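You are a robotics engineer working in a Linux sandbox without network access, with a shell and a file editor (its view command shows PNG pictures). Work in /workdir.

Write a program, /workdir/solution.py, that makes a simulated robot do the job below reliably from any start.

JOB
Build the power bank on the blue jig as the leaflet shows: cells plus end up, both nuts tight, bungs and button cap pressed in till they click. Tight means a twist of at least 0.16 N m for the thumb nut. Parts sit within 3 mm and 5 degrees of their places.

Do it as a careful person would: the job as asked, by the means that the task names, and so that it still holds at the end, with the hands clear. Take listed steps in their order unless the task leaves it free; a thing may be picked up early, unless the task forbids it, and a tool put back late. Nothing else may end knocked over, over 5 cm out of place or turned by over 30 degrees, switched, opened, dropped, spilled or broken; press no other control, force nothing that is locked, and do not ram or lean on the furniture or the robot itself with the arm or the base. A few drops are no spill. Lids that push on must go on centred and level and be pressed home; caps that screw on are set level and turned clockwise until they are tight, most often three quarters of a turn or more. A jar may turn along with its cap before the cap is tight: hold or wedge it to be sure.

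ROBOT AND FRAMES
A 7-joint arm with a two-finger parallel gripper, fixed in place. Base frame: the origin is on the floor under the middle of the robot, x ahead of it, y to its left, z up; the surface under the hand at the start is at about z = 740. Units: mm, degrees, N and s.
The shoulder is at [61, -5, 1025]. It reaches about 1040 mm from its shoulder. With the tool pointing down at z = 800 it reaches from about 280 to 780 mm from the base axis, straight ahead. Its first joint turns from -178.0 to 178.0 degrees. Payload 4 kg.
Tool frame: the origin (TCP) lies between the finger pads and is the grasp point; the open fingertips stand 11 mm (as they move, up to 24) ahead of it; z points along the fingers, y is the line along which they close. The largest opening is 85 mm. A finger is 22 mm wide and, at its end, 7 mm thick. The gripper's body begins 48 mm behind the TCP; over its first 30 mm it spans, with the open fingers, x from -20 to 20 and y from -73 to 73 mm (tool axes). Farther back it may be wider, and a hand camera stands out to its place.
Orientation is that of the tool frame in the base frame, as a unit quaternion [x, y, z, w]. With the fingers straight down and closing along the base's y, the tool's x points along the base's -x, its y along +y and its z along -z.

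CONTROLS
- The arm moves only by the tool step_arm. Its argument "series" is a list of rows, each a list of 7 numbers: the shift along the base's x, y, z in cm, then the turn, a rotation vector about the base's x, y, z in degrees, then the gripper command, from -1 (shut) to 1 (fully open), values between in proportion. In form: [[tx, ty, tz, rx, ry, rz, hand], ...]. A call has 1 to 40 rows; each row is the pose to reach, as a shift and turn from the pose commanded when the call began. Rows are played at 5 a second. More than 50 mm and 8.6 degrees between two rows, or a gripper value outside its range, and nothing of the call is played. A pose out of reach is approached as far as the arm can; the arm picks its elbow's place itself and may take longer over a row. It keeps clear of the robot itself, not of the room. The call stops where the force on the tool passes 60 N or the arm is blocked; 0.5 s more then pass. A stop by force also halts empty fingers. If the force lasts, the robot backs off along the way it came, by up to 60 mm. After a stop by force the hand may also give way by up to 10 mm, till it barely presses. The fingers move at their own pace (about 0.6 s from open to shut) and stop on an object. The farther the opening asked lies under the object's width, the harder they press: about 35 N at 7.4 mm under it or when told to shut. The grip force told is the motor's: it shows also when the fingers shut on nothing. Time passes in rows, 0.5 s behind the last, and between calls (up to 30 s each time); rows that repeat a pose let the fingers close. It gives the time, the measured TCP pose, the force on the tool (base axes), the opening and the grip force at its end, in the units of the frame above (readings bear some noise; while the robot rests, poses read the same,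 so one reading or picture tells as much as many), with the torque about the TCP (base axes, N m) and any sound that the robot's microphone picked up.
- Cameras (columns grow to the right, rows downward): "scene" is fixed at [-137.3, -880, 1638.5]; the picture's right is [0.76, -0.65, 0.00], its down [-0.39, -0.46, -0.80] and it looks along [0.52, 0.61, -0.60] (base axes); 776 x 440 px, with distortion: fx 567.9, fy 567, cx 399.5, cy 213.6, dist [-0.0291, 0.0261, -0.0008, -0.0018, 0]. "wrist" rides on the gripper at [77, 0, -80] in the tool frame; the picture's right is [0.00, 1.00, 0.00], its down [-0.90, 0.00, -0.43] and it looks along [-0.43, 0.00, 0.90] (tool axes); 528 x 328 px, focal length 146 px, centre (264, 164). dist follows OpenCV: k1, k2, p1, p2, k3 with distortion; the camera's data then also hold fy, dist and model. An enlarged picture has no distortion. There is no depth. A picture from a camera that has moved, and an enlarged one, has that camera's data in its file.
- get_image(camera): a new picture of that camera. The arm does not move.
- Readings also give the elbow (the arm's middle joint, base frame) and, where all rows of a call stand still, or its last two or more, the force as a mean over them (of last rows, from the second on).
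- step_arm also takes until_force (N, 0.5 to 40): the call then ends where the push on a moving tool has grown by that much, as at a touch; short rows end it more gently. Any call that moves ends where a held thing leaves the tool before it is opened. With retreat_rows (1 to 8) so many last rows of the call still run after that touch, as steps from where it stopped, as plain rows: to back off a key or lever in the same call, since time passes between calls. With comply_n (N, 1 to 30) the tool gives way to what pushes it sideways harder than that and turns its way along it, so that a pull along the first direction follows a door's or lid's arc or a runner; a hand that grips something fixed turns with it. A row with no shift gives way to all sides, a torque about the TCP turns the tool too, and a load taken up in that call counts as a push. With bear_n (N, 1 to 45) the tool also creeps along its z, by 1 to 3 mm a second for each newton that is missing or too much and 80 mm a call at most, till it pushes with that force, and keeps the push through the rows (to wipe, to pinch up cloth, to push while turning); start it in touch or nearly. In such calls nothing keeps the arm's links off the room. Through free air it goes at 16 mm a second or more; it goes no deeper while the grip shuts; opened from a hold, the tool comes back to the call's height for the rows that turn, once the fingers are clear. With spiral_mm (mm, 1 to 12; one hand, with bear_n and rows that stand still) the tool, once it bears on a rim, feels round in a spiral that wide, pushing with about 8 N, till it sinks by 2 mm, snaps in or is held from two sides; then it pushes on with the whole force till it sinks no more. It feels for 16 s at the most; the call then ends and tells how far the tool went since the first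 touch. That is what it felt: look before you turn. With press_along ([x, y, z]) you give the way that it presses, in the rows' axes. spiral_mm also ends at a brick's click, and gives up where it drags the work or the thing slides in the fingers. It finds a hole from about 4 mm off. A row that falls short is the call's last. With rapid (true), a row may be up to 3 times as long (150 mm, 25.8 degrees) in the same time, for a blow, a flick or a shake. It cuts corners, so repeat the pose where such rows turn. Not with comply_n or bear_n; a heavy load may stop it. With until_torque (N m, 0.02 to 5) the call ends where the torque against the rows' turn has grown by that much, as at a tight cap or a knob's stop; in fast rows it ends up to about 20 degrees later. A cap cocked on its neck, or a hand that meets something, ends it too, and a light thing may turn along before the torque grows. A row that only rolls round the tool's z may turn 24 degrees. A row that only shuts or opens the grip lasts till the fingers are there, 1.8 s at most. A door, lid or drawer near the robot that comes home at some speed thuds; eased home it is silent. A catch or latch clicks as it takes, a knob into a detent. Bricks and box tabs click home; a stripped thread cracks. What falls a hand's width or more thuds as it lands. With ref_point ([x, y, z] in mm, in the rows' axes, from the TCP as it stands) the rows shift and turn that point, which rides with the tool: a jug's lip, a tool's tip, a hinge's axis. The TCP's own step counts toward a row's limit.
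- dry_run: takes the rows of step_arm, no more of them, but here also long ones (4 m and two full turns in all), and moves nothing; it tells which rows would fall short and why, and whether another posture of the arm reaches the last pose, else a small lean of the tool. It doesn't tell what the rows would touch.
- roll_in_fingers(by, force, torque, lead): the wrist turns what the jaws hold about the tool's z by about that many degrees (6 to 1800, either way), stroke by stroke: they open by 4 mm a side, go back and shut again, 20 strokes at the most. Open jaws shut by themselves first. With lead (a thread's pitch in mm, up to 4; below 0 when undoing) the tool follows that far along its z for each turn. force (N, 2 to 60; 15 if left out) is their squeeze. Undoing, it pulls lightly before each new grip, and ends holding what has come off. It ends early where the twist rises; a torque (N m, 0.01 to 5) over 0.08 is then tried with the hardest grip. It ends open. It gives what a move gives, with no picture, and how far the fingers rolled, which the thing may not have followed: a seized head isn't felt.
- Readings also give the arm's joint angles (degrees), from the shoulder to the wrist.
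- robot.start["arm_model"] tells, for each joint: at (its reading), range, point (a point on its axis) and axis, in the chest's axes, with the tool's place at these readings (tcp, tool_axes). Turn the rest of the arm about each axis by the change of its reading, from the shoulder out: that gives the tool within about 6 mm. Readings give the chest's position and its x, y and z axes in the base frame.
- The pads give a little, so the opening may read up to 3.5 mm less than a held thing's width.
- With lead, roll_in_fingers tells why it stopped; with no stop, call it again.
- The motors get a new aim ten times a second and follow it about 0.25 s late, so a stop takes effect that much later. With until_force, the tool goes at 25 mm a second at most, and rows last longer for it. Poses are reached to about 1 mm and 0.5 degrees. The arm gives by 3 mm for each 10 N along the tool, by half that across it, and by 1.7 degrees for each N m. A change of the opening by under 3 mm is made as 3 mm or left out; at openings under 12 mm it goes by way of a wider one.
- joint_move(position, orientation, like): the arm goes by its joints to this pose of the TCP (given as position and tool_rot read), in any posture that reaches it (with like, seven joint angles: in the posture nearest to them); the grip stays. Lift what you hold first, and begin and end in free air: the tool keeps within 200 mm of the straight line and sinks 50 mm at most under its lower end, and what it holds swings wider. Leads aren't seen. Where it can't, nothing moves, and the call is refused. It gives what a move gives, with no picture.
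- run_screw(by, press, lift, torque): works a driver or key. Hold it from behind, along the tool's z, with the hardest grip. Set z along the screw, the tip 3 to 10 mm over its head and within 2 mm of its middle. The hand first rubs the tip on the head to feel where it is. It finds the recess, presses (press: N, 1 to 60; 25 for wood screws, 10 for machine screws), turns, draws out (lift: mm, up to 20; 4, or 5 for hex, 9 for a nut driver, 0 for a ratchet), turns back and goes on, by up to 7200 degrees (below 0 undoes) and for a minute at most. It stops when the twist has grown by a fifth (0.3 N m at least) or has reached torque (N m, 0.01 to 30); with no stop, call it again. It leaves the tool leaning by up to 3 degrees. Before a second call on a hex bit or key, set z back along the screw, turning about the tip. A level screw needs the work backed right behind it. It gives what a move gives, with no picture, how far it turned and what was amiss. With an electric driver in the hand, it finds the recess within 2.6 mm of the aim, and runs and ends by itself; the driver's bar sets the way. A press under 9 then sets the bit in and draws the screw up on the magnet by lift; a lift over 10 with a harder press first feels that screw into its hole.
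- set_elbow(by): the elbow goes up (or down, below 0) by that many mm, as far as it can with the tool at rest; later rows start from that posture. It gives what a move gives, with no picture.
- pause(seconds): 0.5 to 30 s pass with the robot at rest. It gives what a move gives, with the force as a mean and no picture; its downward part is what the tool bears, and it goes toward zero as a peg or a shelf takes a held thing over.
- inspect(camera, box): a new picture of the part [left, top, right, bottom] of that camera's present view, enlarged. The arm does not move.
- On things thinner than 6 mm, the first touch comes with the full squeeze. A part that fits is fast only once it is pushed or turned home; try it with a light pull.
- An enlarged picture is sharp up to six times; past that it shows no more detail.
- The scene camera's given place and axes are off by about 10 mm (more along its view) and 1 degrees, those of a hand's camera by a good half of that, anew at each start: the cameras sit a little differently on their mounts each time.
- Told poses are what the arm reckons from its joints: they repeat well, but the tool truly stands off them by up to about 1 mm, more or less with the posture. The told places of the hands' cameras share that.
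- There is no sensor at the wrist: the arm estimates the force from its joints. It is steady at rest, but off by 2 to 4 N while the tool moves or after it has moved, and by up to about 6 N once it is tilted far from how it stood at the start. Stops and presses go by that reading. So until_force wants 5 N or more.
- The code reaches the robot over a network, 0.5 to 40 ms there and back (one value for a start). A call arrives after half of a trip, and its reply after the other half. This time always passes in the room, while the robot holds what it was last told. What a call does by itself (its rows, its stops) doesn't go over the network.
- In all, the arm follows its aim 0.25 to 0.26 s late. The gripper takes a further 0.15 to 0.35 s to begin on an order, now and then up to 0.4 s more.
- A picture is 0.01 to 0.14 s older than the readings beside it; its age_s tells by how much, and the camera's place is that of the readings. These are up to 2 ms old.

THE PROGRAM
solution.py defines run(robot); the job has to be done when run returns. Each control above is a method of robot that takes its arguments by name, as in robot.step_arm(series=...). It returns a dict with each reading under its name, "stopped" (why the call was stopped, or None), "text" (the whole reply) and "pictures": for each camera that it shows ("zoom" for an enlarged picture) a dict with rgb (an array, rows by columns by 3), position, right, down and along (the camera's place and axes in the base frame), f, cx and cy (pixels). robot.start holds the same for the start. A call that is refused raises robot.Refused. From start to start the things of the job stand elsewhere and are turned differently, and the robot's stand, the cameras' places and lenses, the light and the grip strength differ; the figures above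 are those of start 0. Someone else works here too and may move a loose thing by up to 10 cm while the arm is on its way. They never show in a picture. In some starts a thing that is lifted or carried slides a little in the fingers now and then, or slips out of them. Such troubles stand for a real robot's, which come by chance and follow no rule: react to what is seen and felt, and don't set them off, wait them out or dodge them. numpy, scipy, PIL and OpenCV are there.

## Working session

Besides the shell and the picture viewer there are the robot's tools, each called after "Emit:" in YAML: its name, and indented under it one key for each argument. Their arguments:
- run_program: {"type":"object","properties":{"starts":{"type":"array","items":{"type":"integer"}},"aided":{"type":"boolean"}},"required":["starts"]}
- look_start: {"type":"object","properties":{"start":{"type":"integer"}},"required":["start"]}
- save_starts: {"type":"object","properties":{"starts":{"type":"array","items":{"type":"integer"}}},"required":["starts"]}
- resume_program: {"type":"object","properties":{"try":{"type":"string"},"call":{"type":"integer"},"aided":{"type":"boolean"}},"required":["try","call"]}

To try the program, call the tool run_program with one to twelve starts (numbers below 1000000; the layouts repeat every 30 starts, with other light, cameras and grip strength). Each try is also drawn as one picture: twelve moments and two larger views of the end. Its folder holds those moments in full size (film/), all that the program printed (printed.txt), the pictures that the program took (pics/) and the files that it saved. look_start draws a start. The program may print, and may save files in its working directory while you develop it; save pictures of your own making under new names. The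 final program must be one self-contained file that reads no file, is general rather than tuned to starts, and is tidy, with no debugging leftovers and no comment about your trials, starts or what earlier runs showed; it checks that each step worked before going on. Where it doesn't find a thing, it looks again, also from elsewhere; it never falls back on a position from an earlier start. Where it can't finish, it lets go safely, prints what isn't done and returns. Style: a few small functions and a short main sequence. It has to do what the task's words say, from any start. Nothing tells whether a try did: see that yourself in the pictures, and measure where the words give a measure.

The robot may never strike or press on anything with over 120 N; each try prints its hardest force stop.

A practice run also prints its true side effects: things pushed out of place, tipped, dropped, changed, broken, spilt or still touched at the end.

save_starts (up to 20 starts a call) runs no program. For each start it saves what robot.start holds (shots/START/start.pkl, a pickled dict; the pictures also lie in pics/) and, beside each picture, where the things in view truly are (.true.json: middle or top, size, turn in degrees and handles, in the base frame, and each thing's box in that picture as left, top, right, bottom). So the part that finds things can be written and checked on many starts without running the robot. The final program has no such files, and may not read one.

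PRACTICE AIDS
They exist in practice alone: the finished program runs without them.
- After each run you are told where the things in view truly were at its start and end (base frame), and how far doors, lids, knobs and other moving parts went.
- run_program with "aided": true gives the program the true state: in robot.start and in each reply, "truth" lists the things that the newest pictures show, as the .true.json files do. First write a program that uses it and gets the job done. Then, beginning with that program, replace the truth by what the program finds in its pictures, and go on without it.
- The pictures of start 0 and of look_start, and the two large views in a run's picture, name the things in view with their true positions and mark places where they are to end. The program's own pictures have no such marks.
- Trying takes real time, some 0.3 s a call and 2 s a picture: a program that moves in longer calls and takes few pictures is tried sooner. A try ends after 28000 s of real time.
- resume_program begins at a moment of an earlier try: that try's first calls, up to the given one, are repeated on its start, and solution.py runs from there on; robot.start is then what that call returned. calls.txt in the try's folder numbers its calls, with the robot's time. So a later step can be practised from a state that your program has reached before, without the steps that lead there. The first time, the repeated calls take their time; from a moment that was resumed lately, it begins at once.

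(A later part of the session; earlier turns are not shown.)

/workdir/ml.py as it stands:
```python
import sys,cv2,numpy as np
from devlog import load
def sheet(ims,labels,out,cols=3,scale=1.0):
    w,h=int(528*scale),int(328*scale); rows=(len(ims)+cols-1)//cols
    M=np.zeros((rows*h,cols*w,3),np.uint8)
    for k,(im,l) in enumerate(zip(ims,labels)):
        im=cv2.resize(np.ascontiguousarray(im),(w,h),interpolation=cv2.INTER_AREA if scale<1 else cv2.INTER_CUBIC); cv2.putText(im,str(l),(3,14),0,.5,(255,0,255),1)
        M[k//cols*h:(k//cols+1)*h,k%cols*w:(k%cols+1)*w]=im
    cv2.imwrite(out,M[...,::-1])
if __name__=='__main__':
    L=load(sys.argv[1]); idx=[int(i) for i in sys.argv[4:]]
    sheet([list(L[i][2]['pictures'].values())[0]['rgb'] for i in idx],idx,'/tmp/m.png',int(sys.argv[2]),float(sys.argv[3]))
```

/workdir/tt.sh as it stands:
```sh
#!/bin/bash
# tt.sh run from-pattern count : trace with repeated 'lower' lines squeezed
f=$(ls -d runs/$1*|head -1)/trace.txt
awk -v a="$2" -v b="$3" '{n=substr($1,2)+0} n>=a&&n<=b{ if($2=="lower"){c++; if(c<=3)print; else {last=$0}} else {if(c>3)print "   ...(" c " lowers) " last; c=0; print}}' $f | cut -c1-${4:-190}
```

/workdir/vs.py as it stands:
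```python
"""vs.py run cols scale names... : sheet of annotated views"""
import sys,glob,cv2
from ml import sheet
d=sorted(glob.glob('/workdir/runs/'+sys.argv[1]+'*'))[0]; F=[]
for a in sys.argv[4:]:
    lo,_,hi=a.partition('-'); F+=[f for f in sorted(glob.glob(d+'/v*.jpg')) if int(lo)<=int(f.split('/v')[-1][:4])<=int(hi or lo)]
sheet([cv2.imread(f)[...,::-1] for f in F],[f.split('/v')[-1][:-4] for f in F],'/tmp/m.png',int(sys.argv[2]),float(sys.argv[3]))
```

Emit:
run_program:
  starts: [73,74,75,76,77,78,79,90,91,92,93,94]

```text
start 73: the program ran to its end; ended at 1760 s after 785 calls; force stops 0; side effects: none; picture: runs/028_start73/film.png
truly, at the start (base frame, mm): cell cradle middle [728.0, 218.0, 800.0], turned 56.0 degrees; round cell middle [451.0, 521.0, 772.0], turned 62.0 degrees; round cell middle [383.0, 304.0, 772.0], turned 116.0 degrees; round cell middle [380.0, 254.0, 772.0], turned 123.0 degrees; round cell middle [668.0, 596.0, 772.0], turned -16.0 degrees; round cell middle [561.0, 430.0, 780.0], turned 110.0 degrees; round cell middle [638.0, 295.0, 772.0], turned 11.0 degrees; brass pillar middle [485.0, 73.0, 763.0], turned 10.0 degrees; nylon spacer middle [444.0, -231.0, 744.0], turned -176.0 degrees; brass pillar middle [646.0, 439.0, 763.0], turned 53.0 degrees; nylon spacer middle [407.0, 31.0, 744.0], turned 138.0 degrees; contact bar middle [558.0, -75.0, 760.0], turned -92.0 degrees; booster board middle [623.0, -78.0, 762.0], turned -92.0 degrees; case sleeve middle [788.0, 509.0, 785.0], turned -151.0 degrees; port lid middle [688.0, -81.0, 760.0], turned -92.0 degrees; thumb nut middle [786.0, -118.0, 746.0], turned -179.0 degrees
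truly, at the end (base frame, mm): cell cradle middle [546.0, 155.0, 812.0], turned 90.0 degrees; case sleeve middle [546.0, 155.0, 807.0], turned -90.0 degrees; port lid middle [547.0, 154.0, 857.0], turned 90.0 degrees; thumb nut middle [546.0, 224.0, 867.0], turned 88.0 degrees; thumb nut middle [547.0, 86.0, 867.0], turned -39.0 degrees; dust bung middle [547.0, 187.0, 862.0], turned 90.0 degrees; dust bung middle [547.0, 123.0, 862.0], turned 90.0 degrees; button cap middle [547.0, 154.0, 862.0], turned 92.0 degrees; cell stand middle [536.0, 405.0, 751.0], turned -90.0 degrees; leaflet middle [905.0, 150.0, 873.0], turned -90.0 degrees; kit board middle [623.0, -143.0, 749.0], turned -92.0 degrees
thumb nut: it found no thread, so it is upside down; trying again
Done.
real time 3054 cpu 172 MB 372 calls 786 pics 217

start 74: the program ran to its end; ended at 1576 s after 672 calls; force stops 0; side effects: none; picture: runs/028_start74/film.png
truly, at the start (base frame, mm): cell cradle middle [712.0, 105.0, 800.0], turned -81.0 degrees; round cell middle [498.0, 515.0, 772.0], turned 84.0 degrees; round cell middle [413.0, 399.0, 772.0], turned 60.0 degrees; round cell middle [511.0, 330.0, 780.0], turned 10.0 degrees; round cell middle [631.0, 486.0, 772.0], turned -88.0 degrees; round cell middle [742.0, 259.0, 772.0], turned 77.0 degrees; round cell middle [672.0, 324.0, 772.0], turned -27.0 degrees; brass pillar middle [654.0, 372.0, 763.0], turned 52.0 degrees; nylon spacer middle [630.0, -398.0, 744.0], turned -100.0 degrees; brass pillar middle [455.0, 212.0, 763.0], turned -23.0 degrees; nylon spacer middle [418.0, -19.0, 744.0], turned 173.0 degrees; contact bar middle [532.0, -114.0, 760.0], turned -85.0 degrees; booster board middle [597.0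, -108.0, 762.0], turned -85.0 degrees; case sleeve middle [754.0, 410.0, 785.0], turned -68.0 degrees; port lid middle [661.0, -103.0, 760.0], turned -85.0 degrees; thumb nut middle [721.0, -390.0, 746.0], turned 148.0 degrees
truly, at the end (base frame, mm): cell cradle middle [546.0, 105.0, 812.0], turned -90.0 degrees; case sleeve middle [546.0, 106.0, 807.0], turned 90.0 degrees; port lid middle [546.0, 106.0, 857.0], turned 90.0 degrees; thumb nut middle [545.0, 174.0, 867.0], turned 165.0 degrees; thumb nut middle [546.0, 36.0, 867.0], turned 17.0 degrees; dust bung middle [546.0, 138.0, 862.0], turned 90.0 degrees; dust bung middle [545.0, 74.0, 862.0], turned 90.0 degrees; button cap middle [546.0, 106.0, 862.0], turned -89.0 degrees; cell stand middle [536.0, 355.0, 751.0], turned -90.0 degrees; leaflet middle [900.0, 49.0, 873.0], turned -93.0 degrees; kit board middle [605.0, -173.0, 749.0], turned -85.0 degrees
thumb nut: the thumb nut has moved; trying again
Done.
real time 2733 cpu 196 MB 379 calls 673 pics 201

start 75: the program ran to its end; ended at 1505 s after 635 calls; force stops 0; side effects: none; picture: runs/028_start75/film.png
truly, at the start (base frame, mm): cell cradle middle [645.0, 287.0, 800.0], turned 99.0 degrees; round cell middle [548.0, 584.0, 772.0], turned 6.0 degrees; round cell middle [385.0, 348.0, 772.0], turned -135.0 degrees; round cell middle [393.0, 296.0, 772.0], turned -51.0 degrees; round cell middle [721.0, 559.0, 772.0], turned -66.0 degrees; round cell middle [570.0, 422.0, 780.0], turned 109.0 degrees; round cell middle [697.0, 112.0, 772.0], turned -179.0 degrees; brass pillar middle [750.0, 269.0, 763.0], turned -66.0 degrees; nylon spacer middle [344.0, 118.0, 744.0], turned 125.0 degrees; brass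 pillar middle [378.0, 441.0, 763.0], turned -144.0 degrees; nylon spacer middle [709.0, 53.0, 744.0], turned -31.0 degrees; contact bar middle [523.0, -70.0, 760.0], turned -90.0 degrees; booster board middle [588.0, -70.0, 762.0], turned -90.0 degrees; case sleeve middle [753.0, 481.0, 785.0], turned -166.0 degrees; port lid middle [653.0, -70.0, 760.0], turned -90.0 degrees; thumb nut middle [374.0, -213.0, 746.0], turned -162.0 degrees
truly, at the end (base frame, mm): cell cradle middle [547.0, 155.0, 812.0], turned 90.0 degrees; case sleeve middle [546.0, 155.0, 807.0], turned -90.0 degrees; port lid middle [547.0, 155.0, 857.0], turned 90.0 degrees; thumb nut middle [547.0, 86.0, 867.0], turned -148.0 degrees; thumb nut middle [547.0, 224.0, 867.0], turned 37.0 degrees; dust bung middle [547.0, 123.0, 862.0], turned -90.0 degrees; dust bung middle [547.0, 187.0, 862.0], turned -90.0 degrees; button cap middle [547.0, 155.0, 862.0], turned -74.0 degrees; cell stand middle [545.0, 397.0, 751.0], turned -91.0 degrees; leaflet middle [921.0, 201.0, 873.0], turned -89.0 degrees; kit board middle [591.0, -135.0, 749.0], turned -90.0 degrees
Done.
real time 2683 cpu 162 MB 370 calls 636 pics 191

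start 76: the program ran to its end; ended at 1770 s after 747 calls; force stops 0; side effects: none; picture: runs/028_start76/film.png
truly, at the start (base frame, mm): cell cradle middle [637.0, 93.0, 800.0], turned 106.0 degrees; round cell middle [381.0, 498.0, 772.0], turned 53.0 degrees; round cell middle [366.0, 386.0, 772.0], turned 140.0 degrees; round cell middle [471.0, 282.0, 772.0], turned 8.0 degrees; round cell middle [509.0, 473.0, 772.0], turned -133.0 degrees; round cell middle [601.0, 363.0, 780.0], turned 116.0 degrees; round cell middle [738.0, 130.0, 772.0], turned 56.0 degrees; brass pillar middle [421.0, 389.0, 763.0], turned 69.0 degrees; nylon spacer middle [624.0, -262.0, 752.0], turned -20.0 degrees; brass pillar middle [556.0, 507.0, 763.0], turned 164.0 degrees; nylon spacer middle [287.0, 6.0, 744.0], turned -22.0 degrees; contact bar middle [523.0, -120.0, 760.0], turned -90.0 degrees; booster board middle [588.0, -120.0, 762.0], turned -90.0 degrees; case sleeve middle [719.0, 401.0, 785.0], turned -84.0 degrees; port lid middle [653.0, -120.0, 760.0], turned -90.0 degrees; thumb nut middle [415.0, -260.0, 746.0], turned -80.0 degrees
truly, at the end (base frame, mm): cell cradle middle [546.0, 105.0, 812.0], turned -90.0 degrees; case sleeve middle [546.0, 104.0, 807.0], turned -90.0 degrees; port lid middle [546.0, 105.0, 857.0], turned 90.0 degrees; thumb nut middle [546.0, 36.0, 867.0], turned -74.0 degrees; thumb nut middle [546.0, 174.0, 867.0], turned 135.0 degrees; dust bung middle [546.0, 137.0, 862.0], turned -90.0 degrees; dust bung middle [546.0, 73.0, 862.0], turned 90.0 degrees; button cap middle [546.0, 105.0, 862.0], turned 11.0 degrees; cell stand middle [579.0, 335.0, 751.0], turned -84.0 degrees; leaflet middle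 [887.0, 50.0, 873.0], turned -95.0 degrees; kit board middle [591.0, -185.0, 749.0], turned -90.0 degrees
Done.
real time 3174 cpu 321 MB 383 calls 748 pics 242

start 77: the program ran to its end; ended at 1517 s after 668 calls; force stops 0; side effects: none; picture: runs/028_start77/film.png
truly, at the start (base frame, mm): cell cradle middle [646.0, 48.0, 800.0], turned 103.0 degrees; round cell middle [378.0, 219.0, 772.0], turned -86.0 degrees; round cell middle [437.0, 279.0, 772.0], turned -106.0 degrees; round cell middle [423.0, 66.0, 772.0], turned 134.0 degrees; round cell middle [468.0, 392.0, 772.0], turned -102.0 degrees; round cell middle [561.0, 280.0, 780.0], turned 110.0 degrees; round cell middle [758.0, 57.0, 772.0], turned -150.0 degrees; brass pillar middle [689.0, -68.0, 763.0], turned 83.0 degrees; nylon spacer middle [421.0, -126.0, 744.0], turned -165.0 degrees; brass pillar middle [635.0, 262.0, 763.0], turned 146.0 degrees; nylon spacer middle [403.0, -96.0, 744.0], turned 164.0 degrees; contact bar middle [523.0, -220.0, 760.0], turned -90.0 degrees; booster board middle [588.0, -220.0, 762.0], turned -90.0 degrees; case sleeve middle [781.0, 386.0, 785.0], turned -129.0 degrees; port lid middle [653.0, -220.0, 760.0], turned -90.0 degrees; thumb nut middle [725.0, -206.0, 746.0], turned -57.0 degrees
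truly, at the end (base frame, mm): cell cradle middle [546.0, 5.0, 812.0], turned -90.0 degrees; case sleeve middle [545.0, 5.0, 807.0], turned -90.0 degrees; port lid middle [546.0, 5.0, 857.0], turned 90.0 degrees; thumb nut middle [546.0, -64.0, 867.0], turned -75.0 degrees; thumb nut middle [545.0, 74.0, 867.0], turned -46.0 degrees; dust bung middle [546.0, 37.0, 862.0], turned -90.0 degrees; dust bung middle [546.0, -27.0, 862.0], turned 90.0 degrees; button cap middle [546.0, 5.0, 862.0], turned -103.0 degrees; cell stand middle [536.0, 255.0, 751.0], turned -90.0 degrees; leaflet middle [898.0, -28.0, 873.0], turned -86.0 degrees; kit board middle [591.0, -285.0, 749.0], turned -90.0 degrees
Done.
real time 2609 cpu 158 MB 383 calls 669 pics 197

start 78: the program ran to its end; ended at 1854 s after 832 calls; force stops 0; side effects: none; picture: runs/028_start78/film.png
truly, at the start (base frame, mm): cell cradle middle [704.0, -12.0, 800.0], turned -142.0 degrees; round cell middle [477.0, 295.0, 772.0], turned 55.0 degrees; round cell middle [525.0, 173.0, 780.0], turned -40.0 degrees; round cell middle [411.0, -93.0, 772.0], turned 8.0 degrees; round cell middle [816.0, 218.0, 772.0], turned 148.0 degrees; round cell middle [577.0, 122.0, 780.0], turned -68.0 degrees; round cell middle [566.0, 23.0, 772.0], turned -118.0 degrees; brass pillar middle [402.0, 9.0, 763.0], turned -79.0 degrees; nylon spacer middle [416.0, -257.0, 744.0], turned 78.0 degrees; brass pillar middle [709.0, 282.0, 763.0], turned 144.0 degrees; nylon spacer middle [594.0, -517.0, 752.0], turned -56.0 degrees; contact bar middle [473.0, -336.0, 760.0], turned -92.0 degrees; booster board middle [538.0, -338.0, 762.0], turned -92.0 degrees; case sleeve middle [696.0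, 167.0, 785.0], turned 144.0 degrees; port lid middle [603.0, -340.0, 760.0], turned -92.0 degrees; thumb nut middle [652.0, -143.0, 746.0], turned 11.0 degrees
truly, at the end (base frame, mm): cell cradle middle [546.0, -95.0, 812.0], turned 90.0 degrees; case sleeve middle [547.0, -95.0, 807.0], turned 90.0 degrees; port lid middle [546.0, -95.0, 857.0], turned -90.0 degrees; thumb nut middle [547.0, -164.0, 867.0], turned -13.0 degrees; thumb nut middle [546.0, -26.0, 867.0], turned -17.0 degrees; dust bung middle [546.0, -62.0, 862.0], turned 90.0 degrees; dust bung middle [546.0, -127.0, 862.0], turned 90.0 degrees; button cap middle [546.0, -95.0, 862.0], turned -151.0 degrees; cell stand middle [551.0, 148.0, 751.0], turned -90.0 degrees; leaflet middle [914.0, -22.0, 873.0], turned -88.0 degrees; kit board middle [539.0, -403.0, 749.0], turned -92.0 degrees
cell: stopped in row 19: the held thing left the tool; trying again
cell: stopped in row 4: the held thing left the tool; trying again
cell: stopped in row 4: the held thing left the tool; trying again
thumb nut: stopped in row 10: the held thing left the tool; trying again
bung: the bung has moved; trying again
Done.
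real time 3301 cpu 264 MB 383 calls 832 pics 247

start 79: the program ran to its end; ended at 1531 s after 661 calls; force stops 0; side effects: none; picture: runs/028_start79/film.png
truly, at the start (base frame, mm): cell cradle middle [751.0, 135.0, 800.0], turned -172.0 degrees; round cell middle [407.0, 400.0, 772.0], turned -38.0 degrees; round cell middle [477.0, 216.0, 772.0], turned -108.0 degrees; round cell middle [495.0, 62.0, 772.0], turned 120.0 degrees; round cell middle [527.0, 474.0, 772.0], turned -172.0 degrees; round cell middle [628.0, 339.0, 780.0], turned 107.0 degrees; round cell middle [685.0, -22.0, 772.0], turned 26.0 degrees; brass pillar middle [691.0, 68.0, 763.0], turned 98.0 degrees; nylon spacer middle [787.0, -339.0, 744.0], turned -14.0 degrees; brass pillar middle [539.0, 39.0, 763.0], turned 83.0 degrees; nylon spacer middle [487.0, -106.0, 744.0], turned 82.0 degrees; contact bar middle [573.0, -170.0, 760.0], turned -90.0 degrees; booster board middle [638.0, -170.0, 762.0], turned -90.0 degrees; case sleeve middle [846.0, 378.0, 785.0], turned -179.0 degrees; port lid middle [703.0, -170.0, 760.0], turned -90.0 degrees; thumb nut middle [371.0, -207.0, 746.0], turned -163.0 degrees
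truly, at the end (base frame, mm): cell cradle middle [596.0, 55.0, 812.0], turned -90.0 degrees; case sleeve middle [596.0, 55.0, 807.0], turned -90.0 degrees; port lid middle [596.0, 55.0, 857.0], turned 90.0 degrees; thumb nut middle [596.0, -14.0, 867.0], turned -165.0 degrees; thumb nut middle [596.0, 124.0, 867.0], turned -76.0 degrees; dust bung middle [596.0, 23.0, 862.0], turned 91.0 degrees; dust bung middle [596.0, 87.0, 862.0], turned 90.0 degrees; button cap middle [596.0, 55.0, 862.0], turned 15.0 degrees; cell stand middle [602.0, 316.0, 751.0], turned -93.0 degrees; leaflet middle [953.0, 7.0, 873.0], turned -90.0 degrees; kit board middle [641.0, -235.0, 749.0], turned -90.0 degrees
Done.
real time 2624 cpu 157 MB 372 calls 662 pics 194

start 90: the program ran to its end; ended at 1776 s after 781 calls; force stops 0; side effects: none; picture: runs/028_start90/film.png
truly, at the start (base frame, mm): cell cradle middle [664.0, 197.0, 800.0], turned 82.0 degrees; round cell middle [382.0, 340.0, 772.0], turned -86.0 degrees; round cell middle [500.0, 301.0, 780.0], turned -44.0 degrees; round cell middle [415.0, 104.0, 772.0], turned -63.0 degrees; round cell middle [707.0, 442.0, 772.0], turned 127.0 degrees; round cell middle [611.0, 250.0, 772.0], turned 109.0 degrees; round cell middle [648.0, 33.0, 772.0], turned 83.0 degrees; brass pillar middle [681.0, 88.0, 763.0], turned -151.0 degrees; nylon spacer middle [453.0, -226.0, 744.0], turned 102.0 degrees; brass pillar middle [550.0, 344.0, 771.0], turned 15.0 degrees; nylon spacer middle [473.0, -243.0, 746.0], turned -87.0 degrees; contact bar middle [523.0, -220.0, 760.0], turned -90.0 degrees; booster board middle [588.0, -220.0, 762.0], turned -90.0 degrees; case sleeve middle [755.0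, 313.0, 785.0], turned -90.0 degrees; port lid middle [653.0, -220.0, 760.0], turned -90.0 degrees; thumb nut middle [750.0, -232.0, 746.0], turned 7.0 degrees
truly, at the end (base frame, mm): cell cradle middle [546.0, 5.0, 812.0], turned -90.0 degrees; case sleeve middle [547.0, 6.0, 807.0], turned 90.0 degrees; port lid middle [547.0, 6.0, 857.0], turned 90.0 degrees; thumb nut middle [546.0, -64.0, 867.0], turned -76.0 degrees; thumb nut middle [546.0, 74.0, 867.0], turned -29.0 degrees; dust bung middle [547.0, -26.0, 862.0], turned 90.0 degrees; dust bung middle [546.0, 38.0, 862.0], turned 90.0 degrees; button cap middle [547.0, 6.0, 862.0], turned -121.0 degrees; cell stand middle [523.0, 274.0, 751.0], turned -94.0 degrees; leaflet middle [891.0, 6.0, 873.0], turned -92.0 degrees; kit board middle [591.0, -285.0, 749.0], turned -90.0 degrees
cell: stopped in row 4: the held thing left the tool; trying again
spacer: the spacer has moved; trying again
Done.
real time 3183 cpu 221 MB 366 calls 782 pics 229

start 91: the program ran to its end; ended at 1647 s after 716 calls; force stops 0; side effects: none; picture: runs/028_start91/film.png
truly, at the start (base frame, mm): cell cradle middle [595.0, 326.0, 800.0], turned -69.0 degrees; round cell middle [324.0, 345.0, 772.0], turned 18.0 degrees; round cell middle [401.0, 237.0, 780.0], turned -54.0 degrees; round cell middle [541.0, 196.0, 772.0], turned -17.0 degrees; round cell middle [741.0, 426.0, 772.0], turned 172.0 degrees; round cell middle [450.0, 224.0, 780.0], turned 96.0 degrees; round cell middle [633.0, 42.0, 772.0], turned 130.0 degrees; brass pillar middle [456.0, 73.0, 763.0], turned 29.0 degrees; nylon spacer middle [375.0, -290.0, 744.0], turned -144.0 degrees; brass pillar middle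 [523.0, 437.0, 763.0], turned -101.0 degrees; nylon spacer middle [444.0, -437.0, 744.0], turned 73.0 degrees; contact bar middle [459.0, -154.0, 760.0], turned -89.0 degrees; booster board middle [524.0, -152.0, 762.0], turned -89.0 degrees; case sleeve middle [750.0, 245.0, 785.0], turned -103.0 degrees; port lid middle [589.0, -151.0, 760.0], turned -89.0 degrees; thumb nut middle [429.0, -267.0, 754.0], turned -120.0 degrees
truly, at the end (base frame, mm): cell cradle middle [546.0, 55.0, 812.0], turned -90.0 degrees; case sleeve middle [545.0, 55.0, 807.0], turned -90.0 degrees; port lid middle [546.0, 55.0, 857.0], turned 90.0 degrees; thumb nut middle [546.0, -14.0, 867.0], turned -117.0 degrees; thumb nut middle [546.0, 124.0, 867.0], turned 62.0 degrees; dust bung middle [546.0, 87.0, 862.0], turned 90.0 degrees; dust bung middle [546.0, 23.0, 862.0], turned -90.0 degrees; button cap middle [546.0, 55.0, 862.0], turned 166.0 degrees; cell stand middle [419.0, 206.0, 751.0], turned -104.0 degrees; kit board middle [528.0, -217.0, 749.0], turned -89.0 degrees; leaflet middle [913.0, 14.0, 873.0], turned -88.0 degrees
button cap: the button cap has moved; trying again
Done.
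real time 2914 cpu 196 MB 372 calls 717 pics 213

start 92: the program ran to its end; ended at 1824 s after 830 calls; force stops 0; side effects: none; picture: runs/028_start92/film.png
truly, at the start (base frame, mm): cell cradle middle [565.0, 562.0, 800.0], turned -24.0 degrees; round cell middle [410.0, 442.0, 772.0], turned 140.0 degrees; round cell middle [511.0, 380.0, 780.0], turned -40.0 degrees; round cell middle [328.0, 186.0, 772.0], turned 6.0 degrees; round cell middle [561.0, 430.0, 780.0], turned 60.0 degrees; round cell middle [561.0, 380.0, 780.0], turned 110.0 degrees; round cell middle [742.0, 184.0, 772.0], turned -113.0 degrees; brass pillar middle [664.0, 51.0, 763.0], turned 77.0 degrees; nylon spacer middle [472.0, -276.0, 746.0], turned 96.0 degrees; nylon spacer middle [751.0, -352.0, 744.0], turned -160.0 degrees; contact bar middle [523.0, -120.0, 760.0], turned -90.0 degrees; booster board middle [588.0, -120.0, 762.0], turned -90.0 degrees; case sleeve middle [698.0, 391.0, 785.0], turned -99.0 degrees; port lid middle [653.0, -120.0, 760.0], turned -90.0 degrees; thumb nut middle [440.0, -18.0, 746.0], turned 83.0 degrees; thumb nut middle [702.0, -307.0, 751.0], turned 158.0 degrees
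truly, at the end (base frame, mm): cell cradle middle [546.0, 105.0, 812.0], turned 90.0 degrees; case sleeve middle [547.0, 105.0, 807.0], turned -90.0 degrees; port lid middle [547.0, 106.0, 857.0], turned 90.0 degrees; thumb nut middle [547.0, 36.0, 867.0], turned 67.0 degrees; thumb nut middle [546.0, 174.0, 867.0], turned 135.0 degrees; dust bung middle [547.0, 138.0, 862.0], turned 90.0 degrees; dust bung middle [547.0, 73.0, 862.0], turned -89.0 degrees; button cap middle [547.0, 106.0, 862.0], turned 48.0 degrees; cell stand middle [536.0, 355.0, 751.0], turned -90.0 degrees; leaflet middle [879.0, -9.0, 873.0], turned -92.0 degrees; kit board middle [591.0, -185.0, 749.0], turned -90.0 degrees
thumb nut: it found no thread, so it is upside down; trying again
Done.
real time 3230 cpu 205 MB 365 calls 831 pics 232

start 93: the program ran to its end; ended at 1410 s after 741 calls; force stops 0; side effects: none; picture: runs/028_start93/film.png
truly, at the start (base frame, mm): cell cradle middle [667.0, 333.0, 800.0], turned -91.0 degrees; round cell middle [316.0, 323.0, 772.0], turned 70.0 degrees; round cell middle [469.0, 432.0, 772.0], turned -148.0 degrees; round cell middle [412.0, 244.0, 772.0], turned -54.0 degrees; round cell middle [427.0, 397.0, 772.0], turned -92.0 degrees; round cell middle [569.0, 360.0, 780.0], turned 116.0 degrees; round cell middle [638.0, 182.0, 772.0], turned -113.0 degrees; brass pillar middle [421.0, 44.0, 763.0], turned 81.0 degrees; nylon spacer middle [420.0, -304.0, 744.0], turned -118.0 degrees; brass pillar middle [437.0, 158.0, 763.0], turned 63.0 degrees; nylon spacer middle [434.0, -343.0, 744.0], turned -89.0 degrees; contact bar middle [523.0, -120.0, 760.0], turned -90.0 degrees; booster board middle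 [588.0, -120.0, 762.0], turned -90.0 degrees; case sleeve middle [700.0, 479.0, 785.0], turned 8.0 degrees; port lid middle [653.0, -120.0, 760.0], turned -90.0 degrees; thumb nut middle [616.0, -362.0, 746.0], turned -1.0 degrees
truly, at the end (base frame, mm): cell cradle middle [615.0, 105.0, 761.0], turned 90.0 degrees; round cell middle [606.0, 52.0, 759.0], turned 93.0 degrees; round cell middle [607.0, 116.0, 759.0], turned -77.0 degrees; round cell middle [605.0, 73.0, 760.0], turned 150.0 degrees; round cell middle [604.0, 96.0, 760.0], turned -101.0 degrees; round cell middle [608.0, 158.0, 759.0], turned 29.0 degrees; round cell middle [607.0, 136.0, 759.0], turned -106.0 degrees; brass pillar middle [612.0, 36.0, 761.0], turned -89.0 degrees; nylon spacer middle [652.0, 36.0, 751.0], turned -107.0 degrees; brass pillar middle [618.0, 174.0, 760.0], turned 70.0 degrees; nylon spacer middle [654.0, 174.0, 752.0], turned -124.0 degrees; contact bar middle [644.0, 105.0, 753.0], turned 89.0 degrees; booster board middle [665.0, 105.0, 746.0], turned 89.0 degrees; case sleeve middle [547.0, 105.0, 801.0], turned -90.0 degrees; port lid middle [653.0, -120.0, 760.0], turned -90.0 degrees; thumb nut middle [616.0, -362.0, 746.0], turned -1.0 degrees
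cell: stopped in row 4: the held thing left the tool; trying again
cell: stopped in row 4: the held thing left the tool; trying again
sleeve: the part did not go in; trying again
sleeve: it is not in its place; trying again
sleeve: the sleeve was not gripped; trying again
sleeve: stopped in row 4: the held thing left the tool; trying again
sleeve: it is not in its place; trying again
sleeve: the sleeve was not gripped; trying again
dev trouble limit
real time 2200 cpu 291 MB 369 calls 742 pics 220

start 94: the program ran to its end; ended at 1419 s after 611 calls; force stops 0; side effects: none; picture: runs/028_start94/film.png
truly, at the start (base frame, mm): cell cradle middle [428.0, 481.0, 800.0], turned 93.0 degrees; round cell middle [417.0, 328.0, 772.0], turned -154.0 degrees; round cell middle [450.0, 279.0, 772.0], turned 113.0 degrees; round cell middle [390.0, 48.0, 772.0], turned -147.0 degrees; round cell middle [566.0, 448.0, 772.0], turned 54.0 degrees; round cell middle [610.0, 268.0, 772.0], turned 37.0 degrees; round cell middle [656.0, 67.0, 772.0], turned -82.0 degrees; brass pillar middle [451.0, 84.0, 763.0], turned -166.0 degrees; nylon spacer middle [400.0, -288.0, 744.0], turned -28.0 degrees; brass pillar middle [635.0, 16.0, 763.0], turned -38.0 degrees; nylon spacer middle [495.0, -274.0, 752.0], turned -114.0 degrees; contact bar middle [523.0, -169.0, 760.0], turned -90.0 degrees; booster board middle [588.0, -170.0, 762.0], turned -90.0 degrees; case sleeve middle [678.0, 300.0, 785.0], turned 85.0 degrees; port lid middle [653.0, -170.0, 760.0], turned -90.0 degrees; thumb nut middle [752.0, -177.0, 746.0], turned -122.0 degrees
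truly, at the end (base frame, mm): cell cradle middle [546.0, 55.0, 812.0], turned 90.0 degrees; case sleeve middle [547.0, 55.0, 807.0], turned 90.0 degrees; port lid middle [547.0, 54.0, 857.0], turned 90.0 degrees; thumb nut middle [547.0, 124.0, 867.0], turned -126.0 degrees; thumb nut middle [546.0, -14.0, 867.0], turned -132.0 degrees; dust bung middle [547.0, 87.0, 862.0], turned -90.0 degrees; dust bung middle [547.0, 23.0, 862.0], turned 90.0 degrees; button cap middle [547.0, 54.0, 862.0], turned -1.0 degrees; cell stand middle [536.0, 305.0, 751.0], turned -90.0 degrees; leaflet middle [897.0, 47.0, 873.0], turned -86.0 degrees; kit board middle [591.0, -235.0, 749.0], turned -90.0 degrees
Done.
real time 2524 cpu 170 MB 371 calls 612 pics 185
```

```bash
cd /workdir; n=$(grep "===== sleeve" runs/028_start93/trace.txt | tr -d '[' | cut -d']' -f1); ./tt.sh 028_start93 $((n-6)) $((n+140)) 165 | head -50; for s in 78 90 93; do grep -B6 "row 4: the held" runs/028_start$s/trace.txt | grep "plan\|grip\|TROUBLE\|measure" | cut -c1-170; done
```

```text
[438] confirm board(546.9,103.9,840.4 y89.9 t0.0 s0.39) [0.27, -0.48, -0.38]
[444] measure board(547.6,104.1,840.4 y90.2 t0.3 s0.64) board(547.6,104.2,840.5 y90.2 t2.0 s0.65)
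[444] vote 0.72
[444] confirm again board(547.6,104.2,840.4 y90.2 t0.0 s0.64) board(547.6,104.1,840.4 y90.2 t0.3 s0.64)
[444] checkpoint 444
[444] ===== sleeve 0
[450] measure sleeve(700.2,479.2,784.9 y7.5 t0.7 s0.62) sleeve(700.3,479.3,784.9 y7.5 t0.9 s0.61)
[450] plan 10.09 32 [11, 11] drop 0 tool z [0.64, 0.09, -0.77] [0.0, 0.64, -0.77] held [-100.97, -0.0, 61.5]
[453] hover sleeve(699.7,479.7,784.8 y7.5 t0.7 s0.57) [-0.55, 0.55, -0.05]
[455] lower [0] end [0.28, -0.19, -0.22] False [1.0, -0.5, 2.7] [0.14, 0.4, 0.0] 42.9
[456] grip 32.0 24.4 [0.8, -0.7, 2.6]
[459] astray [-47.6, 47.7, -79.2, 87.6, 10.0, 64.3, 67.3] [-7.09, 24.09, -0.0, 89.35, -40.98, 76.57, 110.59] [0.41, -0.96, -0.35]
[464] held 0.54 shift [0.15, -0.0, 0.38] turn [0.0, -0.03, -0.0] 32.0
[464] held 0.64 shift [0.59, 0.03, 8.01] turn [0.01, 6.27, -0.01] 32.0
[466] held 0.52 shift [0.08, 0.0, 0.31] turn [0.0, -0.03, -0.0] 32.0
[466] held 0.63 shift [0.56, 0.02, 8.05] turn [-0.0, 6.25, 0.0] 32.0
[466] guide rod(546.7,173.3,861.9 y0.0 t0.0 s0.25) [0.01, -0.09, -0.0]
[468] lower [110, -3] end [-0.19, 2.15, 85.55] True [0.4, 1.9, 0.9] [-0.23, 0.01, 0.08] 32.0
[469] lower [-3] end [1.1, 2.8, 79.95] True [2.2, -0.1, -1.3] [0.2, 0.35, -0.21] 32.0
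[471] lower [79.95, -3.0] end [-0.51, 2.15, 83.05] True [0.8, 2.6, 0.7] [0.25, 0.09, -0.01] 32.0
   ...(16 lowers) [490] lower [-3] end [0.1, -0.1, 26.25] True [2.8, 0.3, 1.9] [0.01, 0.26, 0.05] 32.0
[492] held 0.63 shift [0.85, -0.03, -0.25] turn [-0.0, 0.03, -0.0] 32.0
[492] held 0.65 shift [1.62, -0.02, -1.6] turn [0.0, -0.41, -0.01] 32.0
[494] held 0.61 shift [0.93, -0.12, -0.05] turn [-0.01, -0.01, -0.0] 32.0
[494] held 0.63 shift [1.68, -0.01, -1.91] turn [0.0, -0.71, -0.0] 32.0
[496] lower [1, -6] end [-0.28, 0.2, -2.69] True [1.6, 0.7, 1.0] [0.01, 0.04, 0.21] 32.0
[499] TROUBLE the part did not go in
[505] measure sleeve(372.1,326.4,784.5 y124.7 t0.2 s0.63) sleeve(372.1,326.4,784.5 y124.7 t0.3 s0.62)
[505] plan 1.84 32 [11, 11] drop 0 tool z [0.0, -0.0, -1.0] [0.0, -0.0, -1.0] held [0.0, -0.0, 93.72]
[507] hover sleeve(371.9,326.3,784.5 y124.7 t0.2 s0.54) [-0.14, -0.11, -0.05]
[509] lower [0] end [-0.33, -0.22, -0.27] False [0.5, -0.3, 1.2] [0.12, -0.17, 0.12] 43.7
[510] grip 32.0 22.7 [0.7, -0.7, 1.3]
[513] held 0.54 shift [-0.02, -0.02, 0.32] turn [-0.0, 0.02, 0.03] 32.0
[513] held 0.56 shift [6.0, -0.05, 0.69] turn [-0.0, 0.34, 0.05] 32.0
[515] held 0.54 shift [0.01, -0.03, 0.36] turn [-0.0, 0.05, 0.04] 32.0
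[515] held 0.54 shift [6.0, -0.05, 0.67] turn [-0.0, 0.33, 0.06] 32.0
[515] guide rod(546.7,173.4,861.9 y0.0 t0.0 s0.29) [0.0, 0.0, 0.0]
[517] lower [110, -3] end [0.8, 1.03, 28.44] True [0.6, -1.3, -0.2] [0.28, 0.0, 0.1] 32.0
[518] lower [-3] end [-0.5, -0.8, 28.44] True [1.1, -0.4, 0.2] [0.03, -0.07, -0.01] 32.0
[520] lower [28.44, -3.0] end [-0.02, -0.27, 28.34] True [0.6, -0.4, -0.7] [-0.03, -0.16, -0.16] 32.0
   ...(12 lowers) [533] lower [-3] end [-2.6, 0.7, -3.66] False [-7.7, -0.1, 2.1] [0.3, 0.51, 0.17] 32.0
[536] confirm sleeve(546.0,104.4,807.4 y90.1 t0.0 s0.20) [-0.63, -0.0, 0.09]
[542] measure sleeve(536.4,101.5,800.3 y89.9 t1.0 s0.23) sleeve(547.9,104.4,800.7 y90.1 t18.7 s0.60)
[542] confirm again sleeve(546.1,104.3,807.4 y89.6 t0.0 s0.13) sleeve(547.9,104.4,800.7 y90.1 t18.7 s0.60)
[542] TROUBLE it is not in its place
[548] measure sleeve(536.5,103.9,800.4 y89.9 t1.0 s0.26) sleeve(547.9,104.5,800.7 y90.1 t18.5 s0.62)
[548] plan 10.84 32 [11, 11] drop 0 tool z [-0.46, -0.01, -0.89] [0.0, -0.0, -1.0] held [-53.0, -0.0, 111.72]
[550] hover sleeve(547.4,104.4,800.7 y90.1 t18.6 s0.58) [-0.46, -0.1, -0.04]
[552] lower [0] end [0.41, -0.22, 0.02] False [0.8, -0.5, 1.2] [-0.02, -0.24, 0.23] 43.7
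[553] grip 22.9 0.3 [1.6, 0.3, 0.2]
[112] measure cell(380.5,-154.6,748.9 y-141.9 t90.1 s0.63) cell(380.5,-154.5,749.1 y-141.9 t90.0 s0.62)
[112] plan 1.8 64.5 [11, 11] drop 0 tool z [-0.2, -0.16, -0.97] [0.0, 0.0, -1.0] held [-2.0, 32.25, 15.21]
[118] grip 64.8 31.6 [0.0, -0.5, 0.9]
[120] TROUBLE stopped in row 4: the held thing left the tool
[159] plan 5.9 18.3 [11, 11] drop 0 tool z [-0.22, -0.45, -0.87] [-0.08, 0.86, -0.5] held [-47.86, -0.0, 48.76]
[165] grip 18.1 22.4 [2.5, -2.2, -2.1]
[173] TROUBLE stopped in row 4: the held thing left the tool
[85] measure cell(415.2,105.2,771.6 y5.0 t0.4 s0.68) cell(415.2,105.2,771.6 y3.9 t0.4 s0.67)
[85] plan 0.38 18.3 [11, 11] drop 0 tool z [-0.01, -0.0, -1.0] [0.0, 0.0, -1.0] held [0.0, -0.0, 68.01]
[90] grip 17.9 23.8 [-2.2, -1.2, -1.2]
[93] TROUBLE stopped in row 4: the held thing left the tool
[89] measure cell(316.6,323.2,771.3 y21.0 t0.1 s0.68) cell(316.6,323.2,771.3 y20.2 t0.1 s0.68)
[89] plan 0.35 18.3 [11, 11] drop 0 tool z [-0.0, 0.0, -1.0] [0.0, -0.0, -1.0] held [0.0, -0.0, 68.01]
[94] grip 17.9 21.0 [0.3, 0.0, 0.8]
[97] TROUBLE stopped in row 4: the held thing left the tool
[141] measure cell(324.9,-363.6,772.3 y-13.1 t0.2 s0.65) cell(324.9,-363.6,772.3 y-13.2 t0.2 s0.65)
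[141] plan 0.35 18.3 [11, 11] drop 0 tool z [-0.0, 0.0, -1.0] [0.0, -0.0, -1.0] held [0.0, -0.0, 68.01]
[146] grip 17.9 19.5 [0.0, 1.4, 0.8]
[148] TROUBLE stopped in row 4: the held thing left the tool
[556] TROUBLE the sleeve was not gripped
[563] measure sleeve(536.1,106.4,798.0 y90.2 t0.7 s0.23) sleeve(547.8,104.7,800.6 y90.0 t19.5 s0.62)
[563] plan 10.7 32 [11, 11] drop 0 tool z [-0.45, 0.34, -0.83] [0.31, 0.15, -0.94] held [-81.41, -0.0, 90.84]
[568] grip 32.5 24.5 [1.1, 0.1, 1.0]
[571] TROUBLE stopped in row 4: the held thing left the tool
```

```bash
cd /workdir && for s in 73 92; do grep -B14 -A1 "no thread" runs/028_start$s/trace.txt | cut -c1-150 | grep -v "hover\|guide"; done; grep -h " roll " runs/028_start7[345]/trace.txt | cut -c1-150 | head -12
```

```text
[491] lower [0] end [-0.28, 0.46, -0.29] False [1.4, 0.1, 2.5] [0.08, 0.14, 0.28] 33.6
[492] grip 22.8 23.8 [1.4, 0.0, 2.5]
[495] held 0.72 shift [-0.17, -0.03, -0.26] turn [-0.01, 0.11, 0.0] 22.8
[495] held 0.73 shift [-0.13, 0.02, -0.32] turn [0.0, 1.24, 0.0] 22.8
[497] held 0.75 shift [-0.13, -0.05, -0.26] turn [-0.01, 0.11, 0.0] 22.8
[497] held 0.77 shift [-0.2, -0.01, -0.17] turn [-0.0, 0.74, 0.0] 22.8
[499] lower [11, 0] end [0.3, -0.08, 0.76] False [-0.2, -0.7, 1.8] [0.25, 0.01, 0.23] 22.8
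[501] held 0.65 shift [-0.06, 0.03, 0.04] turn [-0.01, 0.11, 0.0] 22.8
[501] held 0.66 shift [-0.07, 0.03, 0.06] turn [-0.0, 0.63, 0.0] 22.8
[503] held 0.73 shift [0.01, 0.02, -0.02] turn [-0.0, 0.14, 0.0] 22.8
[503] held 0.75 shift [-0.07, 0.04, 0.11] turn [-0.0, 0.82, 0.0] 22.8
[505] lower [1, -6] end [0.05, -0.3, 0.6] True [1.1, 0.6, 1.6] [-0.06, 0.12, 0.18] 22.8
[508] TROUBLE it found no thread, so it is upside down
[514] measure nut(456.2,-211.5,746.0 y5.9 t0.4 s0.70) nut(456.2,-211.5,746.0 y6.4 t1.5 s0.70)
[570] lower [0] end [-0.08, -0.12, -0.12] False [-1.8, -0.9, 1.2] [0.18, -0.21, 0.0] 33.1
[571] grip 22.8 22.9 [-1.3, -0.4, 1.2]
[574] held 0.74 shift [-0.07, -0.0, -0.23] turn [-0.0, 0.06, 0.0] 22.8
[574] held 0.74 shift [0.05, 0.01, -0.44] turn [-0.0, 1.71, 0.0] 22.8
[576] held 0.75 shift [0.07, -0.02, -0.38] turn [0.0, 0.08, 0.0] 22.8
[576] held 0.75 shift [0.1, -0.0, -0.43] turn [0.0, 1.32, 0.0] 22.8
[578] lower [11, 0] end [-0.0, 0.14, 0.56] False [-0.9, 0.1, 0.1] [0.12, -0.17, 0.02] 22.8
[580] held 0.76 shift [0.08, 0.04, -0.1] turn [-0.0, 0.07, 0.0] 22.8
[580] held 0.77 shift [-0.07, 0.06, 0.04] turn [0.0, 1.48, 0.0] 22.8
[582] held 0.73 shift [0.07, 0.05, -0.08] turn [-0.0, 0.06, 0.0] 22.8
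[582] held 0.74 shift [-0.11, 0.06, 0.11] turn [0.0, 1.31, 0.0] 22.8
[584] lower [1, -6] end [-0.25, 0.12, 0.4] True [-0.4, -1.1, -0.5] [0.2, 0.04, 0.13] 22.8
[587] TROUBLE it found no thread, so it is upside down
[593] measure nut(400.8,294.1,746.1 y36.4 t179.8 s0.68) nut(400.8,294.1,746.1 y36.1 t179.5 s0.68)
[588] roll [-0.24, -0.16, 4.99] [-1.5, -0.17, 2.7] [39.7, 40.8, 50.3, 91.5, -33.9, 64.4, -175.7]  | fingers rolled: 930.0 | strokes: 6
[591] roll [-0.04, 0.24, 4.99] [-1.3, 0.23, 2.7] [40.3, 40.9, 51.2, 91.9, -34.6, 64.2, -175.4]  | fingers rolled: 900.0 | strokes: 6
[594] roll [0.36, -0.26, 2.79] [-0.9, -0.27, 0.5] [37.5, 39.4, 45.9, 91.8, -31.2, 62.2, -153.5]  | fingers rolled: 326.0 | strokes: 4 | stopped: the t
[597] roll [1.26, -0.06, 2.89] [-0.0, -0.07, 0.6] [10.2, 33.8, 0.5, 90.4, -0.2, 55.8, -6.6]  | fingers rolled: 2.0 | strokes: 2 | stopped: the twist a
[644] roll [0.47, 0.49, 5.38] [-0.05, -0.04, 3.6] [49.4, 43.5, 44.2, 82.3, -31.0, 66.5, -171.6]  | fingers rolled: 920.0 | strokes: 6
[647] roll [-0.03, 0.69, 3.08] [-0.55, 0.16, 1.3] [48.6, 43.4, 43.3, 82.6, -31.1, 66.2, -171.7]  | fingers rolled: 900.0 | strokes: 6
[650] roll [0.37, 0.19, 3.48] [-0.15, -0.34, 1.7] [26.6, 38.8, 4.2, 80.6, -3.7, 61.2, -37.2]  | fingers rolled: 373.0 | strokes: 5 | stopped: the twis
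[653] roll [-0.13, 0.49, 1.78] [-0.65, -0.04, -0.0] [27.9, 38.6, 5.6, 81.4, -3.8, 60.2, -41.3]  | fingers rolled: 2.0 | strokes: 2 | stopped: the twis
[444] roll [-1.71, -0.13, 3.12] [-1.97, -0.35, 2.85] [35.1, 40.6, 52.6, 93.3, -36.0, 64.4, -172.8]  | fingers rolled: 920.0 | strokes: 6
[447] roll [-1.41, -0.53, 1.92] [-1.67, -0.75, 1.65] [35.1, 40.7, 52.4, 93.4, -35.9, 64.1, -173.0]  | fingers rolled: 900.0 | strokes: 6
[450] roll [-1.21, -0.23, 1.32] [-1.47, -0.45, 1.05] [32.1, 38.9, 46.0, 92.7, -30.7, 62.1, -148.3]  | fingers rolled: 331.0 | strokes: 4 | stopped: th
[453] roll [-0.11, 0.17, 0.82] [-0.37, -0.05, 0.55] [4.3, 32.9, 0.2, 92.1, -0.1, 54.6, -1.0]  | fingers rolled: 2.0 | strokes: 2 | stopped: the twist 
```

```bash
cd /workdir && rm -f /tmp/m.png; python vs.py 028_start93 3 0.8 464 466 492 515; python - <<'E'
import glob,numpy as np,collections
R=collections.defaultdict(list)
for d in sorted(glob.glob('runs/02[4-8]_*')):
    try: T=open(d+'/trace.txt').read().split('\n')
    except: continue
    for k,t in enumerate(T):
        if '] held' in t and '] held' in T[k+1] and '] held' not in T[k+2]:
            a,b=float(t.split()[2]),float(T[k+1].split()[2])
            turn=float(T[k+1].split('turn [')[1].split(',')[1]); sh=np.array(eval(T[k+1].split('shift')[1].split('turn')[0]))
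            h=[x for x in T[:k] if '] hover' in x][-1].split()[2].split('(')[0]
            R[h].append(b-a)
            if b-a>0.045 and (abs(turn)>1.5 or np.abs(sh).max()>1.8) and h not in('cap','bung','spacer'): print(d[5:],t.split()[0],h,a,b,turn,sh,'guide' in T[k+2])
for h,v in R.items(): print(h,len(v),np.round(np.percentile(v,[50,90,97]),2))
E
```

```text
024_start30 [96] cradle 0.17 0.32 -0.62 [ 0.78 -6.    6.11] False
024_start31 [161] cell 0.2 0.48 -4.58 [0.   0.18 2.86] False
024_start31 [492] board 0.54 0.62 0.7 [-0.13 -0.08  2.19] True
024_start32 [266] cell 0.38 0.56 -0.13 [-1.07  0.06  2.12] False
024_start32 [451] pillar 0.24 0.33 5.81 [ 0.32 -0.14  7.26] True
024_start32 [546] pillar 0.2 0.63 0.57 [-0.04  0.06  9.08] False
024_start32 [595] pillar 0.44 0.55 -5.01 [-1.3  -0.08 -1.68] True
024_start32 [760] sleeve 0.48 0.67 -0.13 [-2.07 -0.    2.3 ] False
024_start32 [780] sleeve 0.48 0.56 0.81 [ 0.   -0.11  5.03] True
024_start32 [889] lid 0.28 0.47 3.95 [0.39 0.01 2.58] True
024_start34 [116] cell 0.23 0.42 2.96 [0.   0.26 6.32] True
024_start34 [211] cell 0.17 0.54 -1.91 [ 0.67 -0.23  6.83] False
024_start35 [564] nut 0.63 0.74 -3.9 [-1.77  0.05  2.31] False
024_start38 [284] cell 0.39 0.57 -3.76 [-0.66  0.17 -1.03] False
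024_start38 [304] cell 0.56 0.62 -1.48 [ 1.65 -0.18 -2.74] True
024_start38 [399] cell 0.44 0.59 -3.89 [-1.49  0.17  1.5 ] False
024_start38 [419] cell 0.54 0.61 -1.26 [ 1.58 -0.23 -2.64] True
024_start38 [508] cell 0.42 0.58 -3.8 [-1.05  0.12 -0.42] False
024_start38 [622] cell 0.41 0.57 -3.7 [-1.21  0.18 -0.63] False
024_start38 [737] cell 0.42 0.59 -4.1 [-1.3   0.12 -0.2 ] False
024_start39 [137] cell 0.47 0.53 -1.96 [ 1.44  0.19 -2.56] True
024_start39 [156] cell 0.5 0.55 -1.82 [ 1.83  0.19 -2.54] True
024_start40 [808] sleeve 0.53 0.67 -0.11 [-2.44  0.04  2.87] False
024_start42 [117] cell 0.49 0.54 -1.64 [ 1.46 -0.19 -2.28] True
024_start42 [226] cell 0.52 0.59 -1.96 [-0.58 -0.03 -0.78] True
024_start42 [326] cell 0.35 0.49 -1.87 [ 0.93 -0.22  0.82] True
024_start45 [103] cradle 0.17 0.32 -1.57 [ 0.15 -0.01  1.44] False
024_start45 [158] cradle 0.17 0.59 -0.96 [2.03 0.01 5.69] True
024_start45 [290] cell 0.3 0.57 8.08 [-0.05 -0.05  1.66] False
024_start45 [412] sleeve 0.09 0.26 -0.11 [5.39 5.96 3.42] False
024_start47 [111] cell 0.47 0.53 -0.87 [ 1.56 -0.15 -2.79] True
024_start47 [269] cell 0.22 0.49 -1.68 [2.05 0.15 1.31] True
024_start47 [785] nut 0.76 0.82 2.27 [-0.12  0.02  1.06] True
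025_start35 [72] nut 0.55 0.63 -3.51 [-2.57  0.11  2.79] False
026_start60 [97] cell 0.2 0.5 0.09 [ 0.24 -0.09  4.47] True
026_start60 [292] bar 0.39 0.6 -0.59 [0.28 0.11 4.09] True
026_start61 [95] cell 0.47 0.53 -1.67 [ 0.45 -0.3  -1.4 ] True
026_start61 [153] cell 0.5 0.56 -1.95 [ 1.45  0.11 -2.46] True
026_start61 [321] board 0.6 0.71 -1.61 [-0.14 -0.09  1.17] True
026_start64 [382] nut 0.74 0.79 2.02 [-0.14 -0.07  0.42] True
026_start65 [107] cell 0.48 0.55 -1.49 [ 0.78 -0.25 -1.96] True
026_start65 [166] cell 0.44 0.5 -1.56 [ 1.32 -0.24 -2.43] True
026_start65 [206] cell 0.39 0.56 -3.85 [-1.16  0.18  2.73] False
026_start65 [407] sleeve 0.34 0.62 1.49 [ 1.48 -0.02  7.53] True
026_start66 [383] lid 0.48 0.53 -0.36 [0.01 0.06 2.14] True
026_start67 [123] cell 0.44 0.52 -1.68 [ 1.92  0.3  -3.15] True
026_start67 [142] cell 0.52 0.58 -1.15 [ 1.42 -0.19 -2.28] True
026_start67 [163] cell 0.49 0.56 -1.78 [ 2.09  0.25 -3.21] True
026_start68 [286] pillar 0.23 0.68 -0.02 [ 0.63  0.06 12.47] True
026_start69 [444] nut 0.53 0.58 3.4 [-0.25  0.11  0.92] False
026_start70 [112] cell 0.49 0.56 -0.95 [ 1.29 -0.23 -2.32] True
026_start70 [394] nut 0.19 0.77 0.96 [-0.44  0.02  6.11] True
026_start72 [114] cell 0.19 0.25 -0.66 [0.75 0.17 7.73] True
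027_start101 [119] cell 0.41 0.5 -0.65 [ 1.5  -0.24 -2.02] True
027_start101 [185] cell 0.14 0.2 -1.96 [-2.01 -0.08 -3.38] True
027_start103 [136] cell 0.46 0.55 -1.39 [ 1.44 -0.22 -2.66] True
027_start103 [156] cell 0.5 0.55 -2.11 [ 2.44  0.12 -3.98] True
027_start103 [472] sleeve 0.18 0.4 -0.49 [1.9  0.19 4.16] False
027_start103 [561] nut 0.65 0.72 -3.04 [-1.44  0.02  1.27] False
027_start103 [662] nut 0.66 0.71 -3.36 [-1.56  0.03  2.56] False
027_start103 [742] nut 0.62 0.67 -3.62 [-1.29  0.04  1.45] False
027_start104 [93] cell 0.51 0.58 -1.17 [ 1.57 -0.13 -2.55] True
027_start104 [542] sleeve 0.19 0.34 -1.73 [3.27 0.15 6.56] False
027_start104 [652] nut 0.65 0.72 -3.29 [-0.82 -0.    0.8 ] False
027_start105 [100] cradle 0.22 0.31 -1.34 [ 1.06 -0.04 10.81] False
027_start105 [124] cradle 0.15 0.2 -0.79 [ -7.55 -42.     6.5 ] False
027_start105 [345] pillar 0.17 0.46 -6.8 [-0.1  -0.08 14.57] True
027_start105 [372] pillar 0.32 0.4 -7.95 [-0.78 -0.14 -2.59] False
027_start105 [525] board 0.48 0.61 -1.57 [-0.38  0.01  3.41] True
027_start107 [474] board 0.33 0.42 -2.06 [42.   -0.09  0.27] False
027_start109 [111] cell 0.49 0.57 -1.01 [ 1.72  0.22 -2.43] True
027_start109 [189] cell 0.27 0.58 -5.32 [ 0.9  -0.17  8.84] True
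027_start109 [469] sleeve 0.42 0.61 2.42 [ 9.61  0.1  20.02] True
027_start109 [495] sleeve 0.32 0.6 11.29 [-0.71  0.08 -8.12] False
027_start109 [593] nut 0.43 0.55 3.76 [-1.21  0.04 -2.41] False
028_start73 [126] cell 0.55 0.62 -1.35 [ 1.05 -0.28 -2.09] True
028_start73 [170] cell 0.53 0.58 -1.95 [ 1.85 -0.16 -3.3 ] True
028_start73 [191] cell 0.54 0.59 -1.79 [ 1.89 -0.11 -2.75] True
028_start73 [530] nut 0.67 0.72 -3.34 [-0.19  0.03  0.35] False
028_start74 [373] sleeve 0.22 0.43 -1.16 [1.83 0.12 4.43] False
028_start75 [76] cradle 0.35 0.65 2.95 [0.36 0.12 3.42] True
028_start77 [122] cell 0.49 0.57 -1.91 [ 1.08 -0.37 -1.68] True
028_start77 [209] cell 0.44 0.49 -0.74 [ 1.19 -0.07 -2.17] True
028_start78 [279] cell 0.41 0.48 -0.81 [ 1.81  0.31 -2.43] True
028_start90 [198] cell 0.49 0.55 -1.13 [ 1.64 -0.12 -2.3 ] True
028_start92 [125] cell 0.48 0.55 -1.96 [ 1.49 -0.22 -3.27] True
028_start92 [147] cell 0.47 0.54 -1.27 [ 1.15 -0.29 -1.98] True
028_start92 [168] cell 0.48 0.55 -1.23 [ 1.72 -0.18 -2.57] True
028_start92 [301] pillar 0.38 0.46 -3.05 [-0.9  -0.05 -0.72] True
028_start92 [551] nut 0.55 0.61 -2.8 [-2.33 -0.02  2.33] False
028_start93 [68] cradle 0.21 0.63 -0.33 [ 0.79 -0.01  5.63] True
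028_start93 [466] sleeve 0.52 0.63 6.25 [0.56 0.02 8.05] True
028_start93 [681] sleeve 0.12 0.33 -2.07 [3.18 0.23 8.14] False
028_start94 [122] cell 0.5 0.58 -1.42 [ 0.91 -0.24 -2.02] True
028_start94 [144] cell 0.5 0.56 -1.1 [ 1.29 -0.14 -2.  ] True
028_start94 [277] bar 0.54 0.68 -2.22 [-0.09  0.01 -1.3 ] True
cradle 56 [0.01 0.09 0.34]
cell 309 [0.01 0.07 0.17]
pillar 113 [0.   0.03 0.1 ]
bar 47 [0.01 0.05 0.12]
spacer 93 [0.   0.02 0.04]
board 42 [0.01 0.08 0.11]
sleeve 51 [0.02 0.19 0.25]
lid 38 [0.01 0.04 0.05]
nut 128 [0.02 0.04 0.07]
cap 48 [0.03 0.05 0.08]
bung 157 [0.   0.03 0.05]
```

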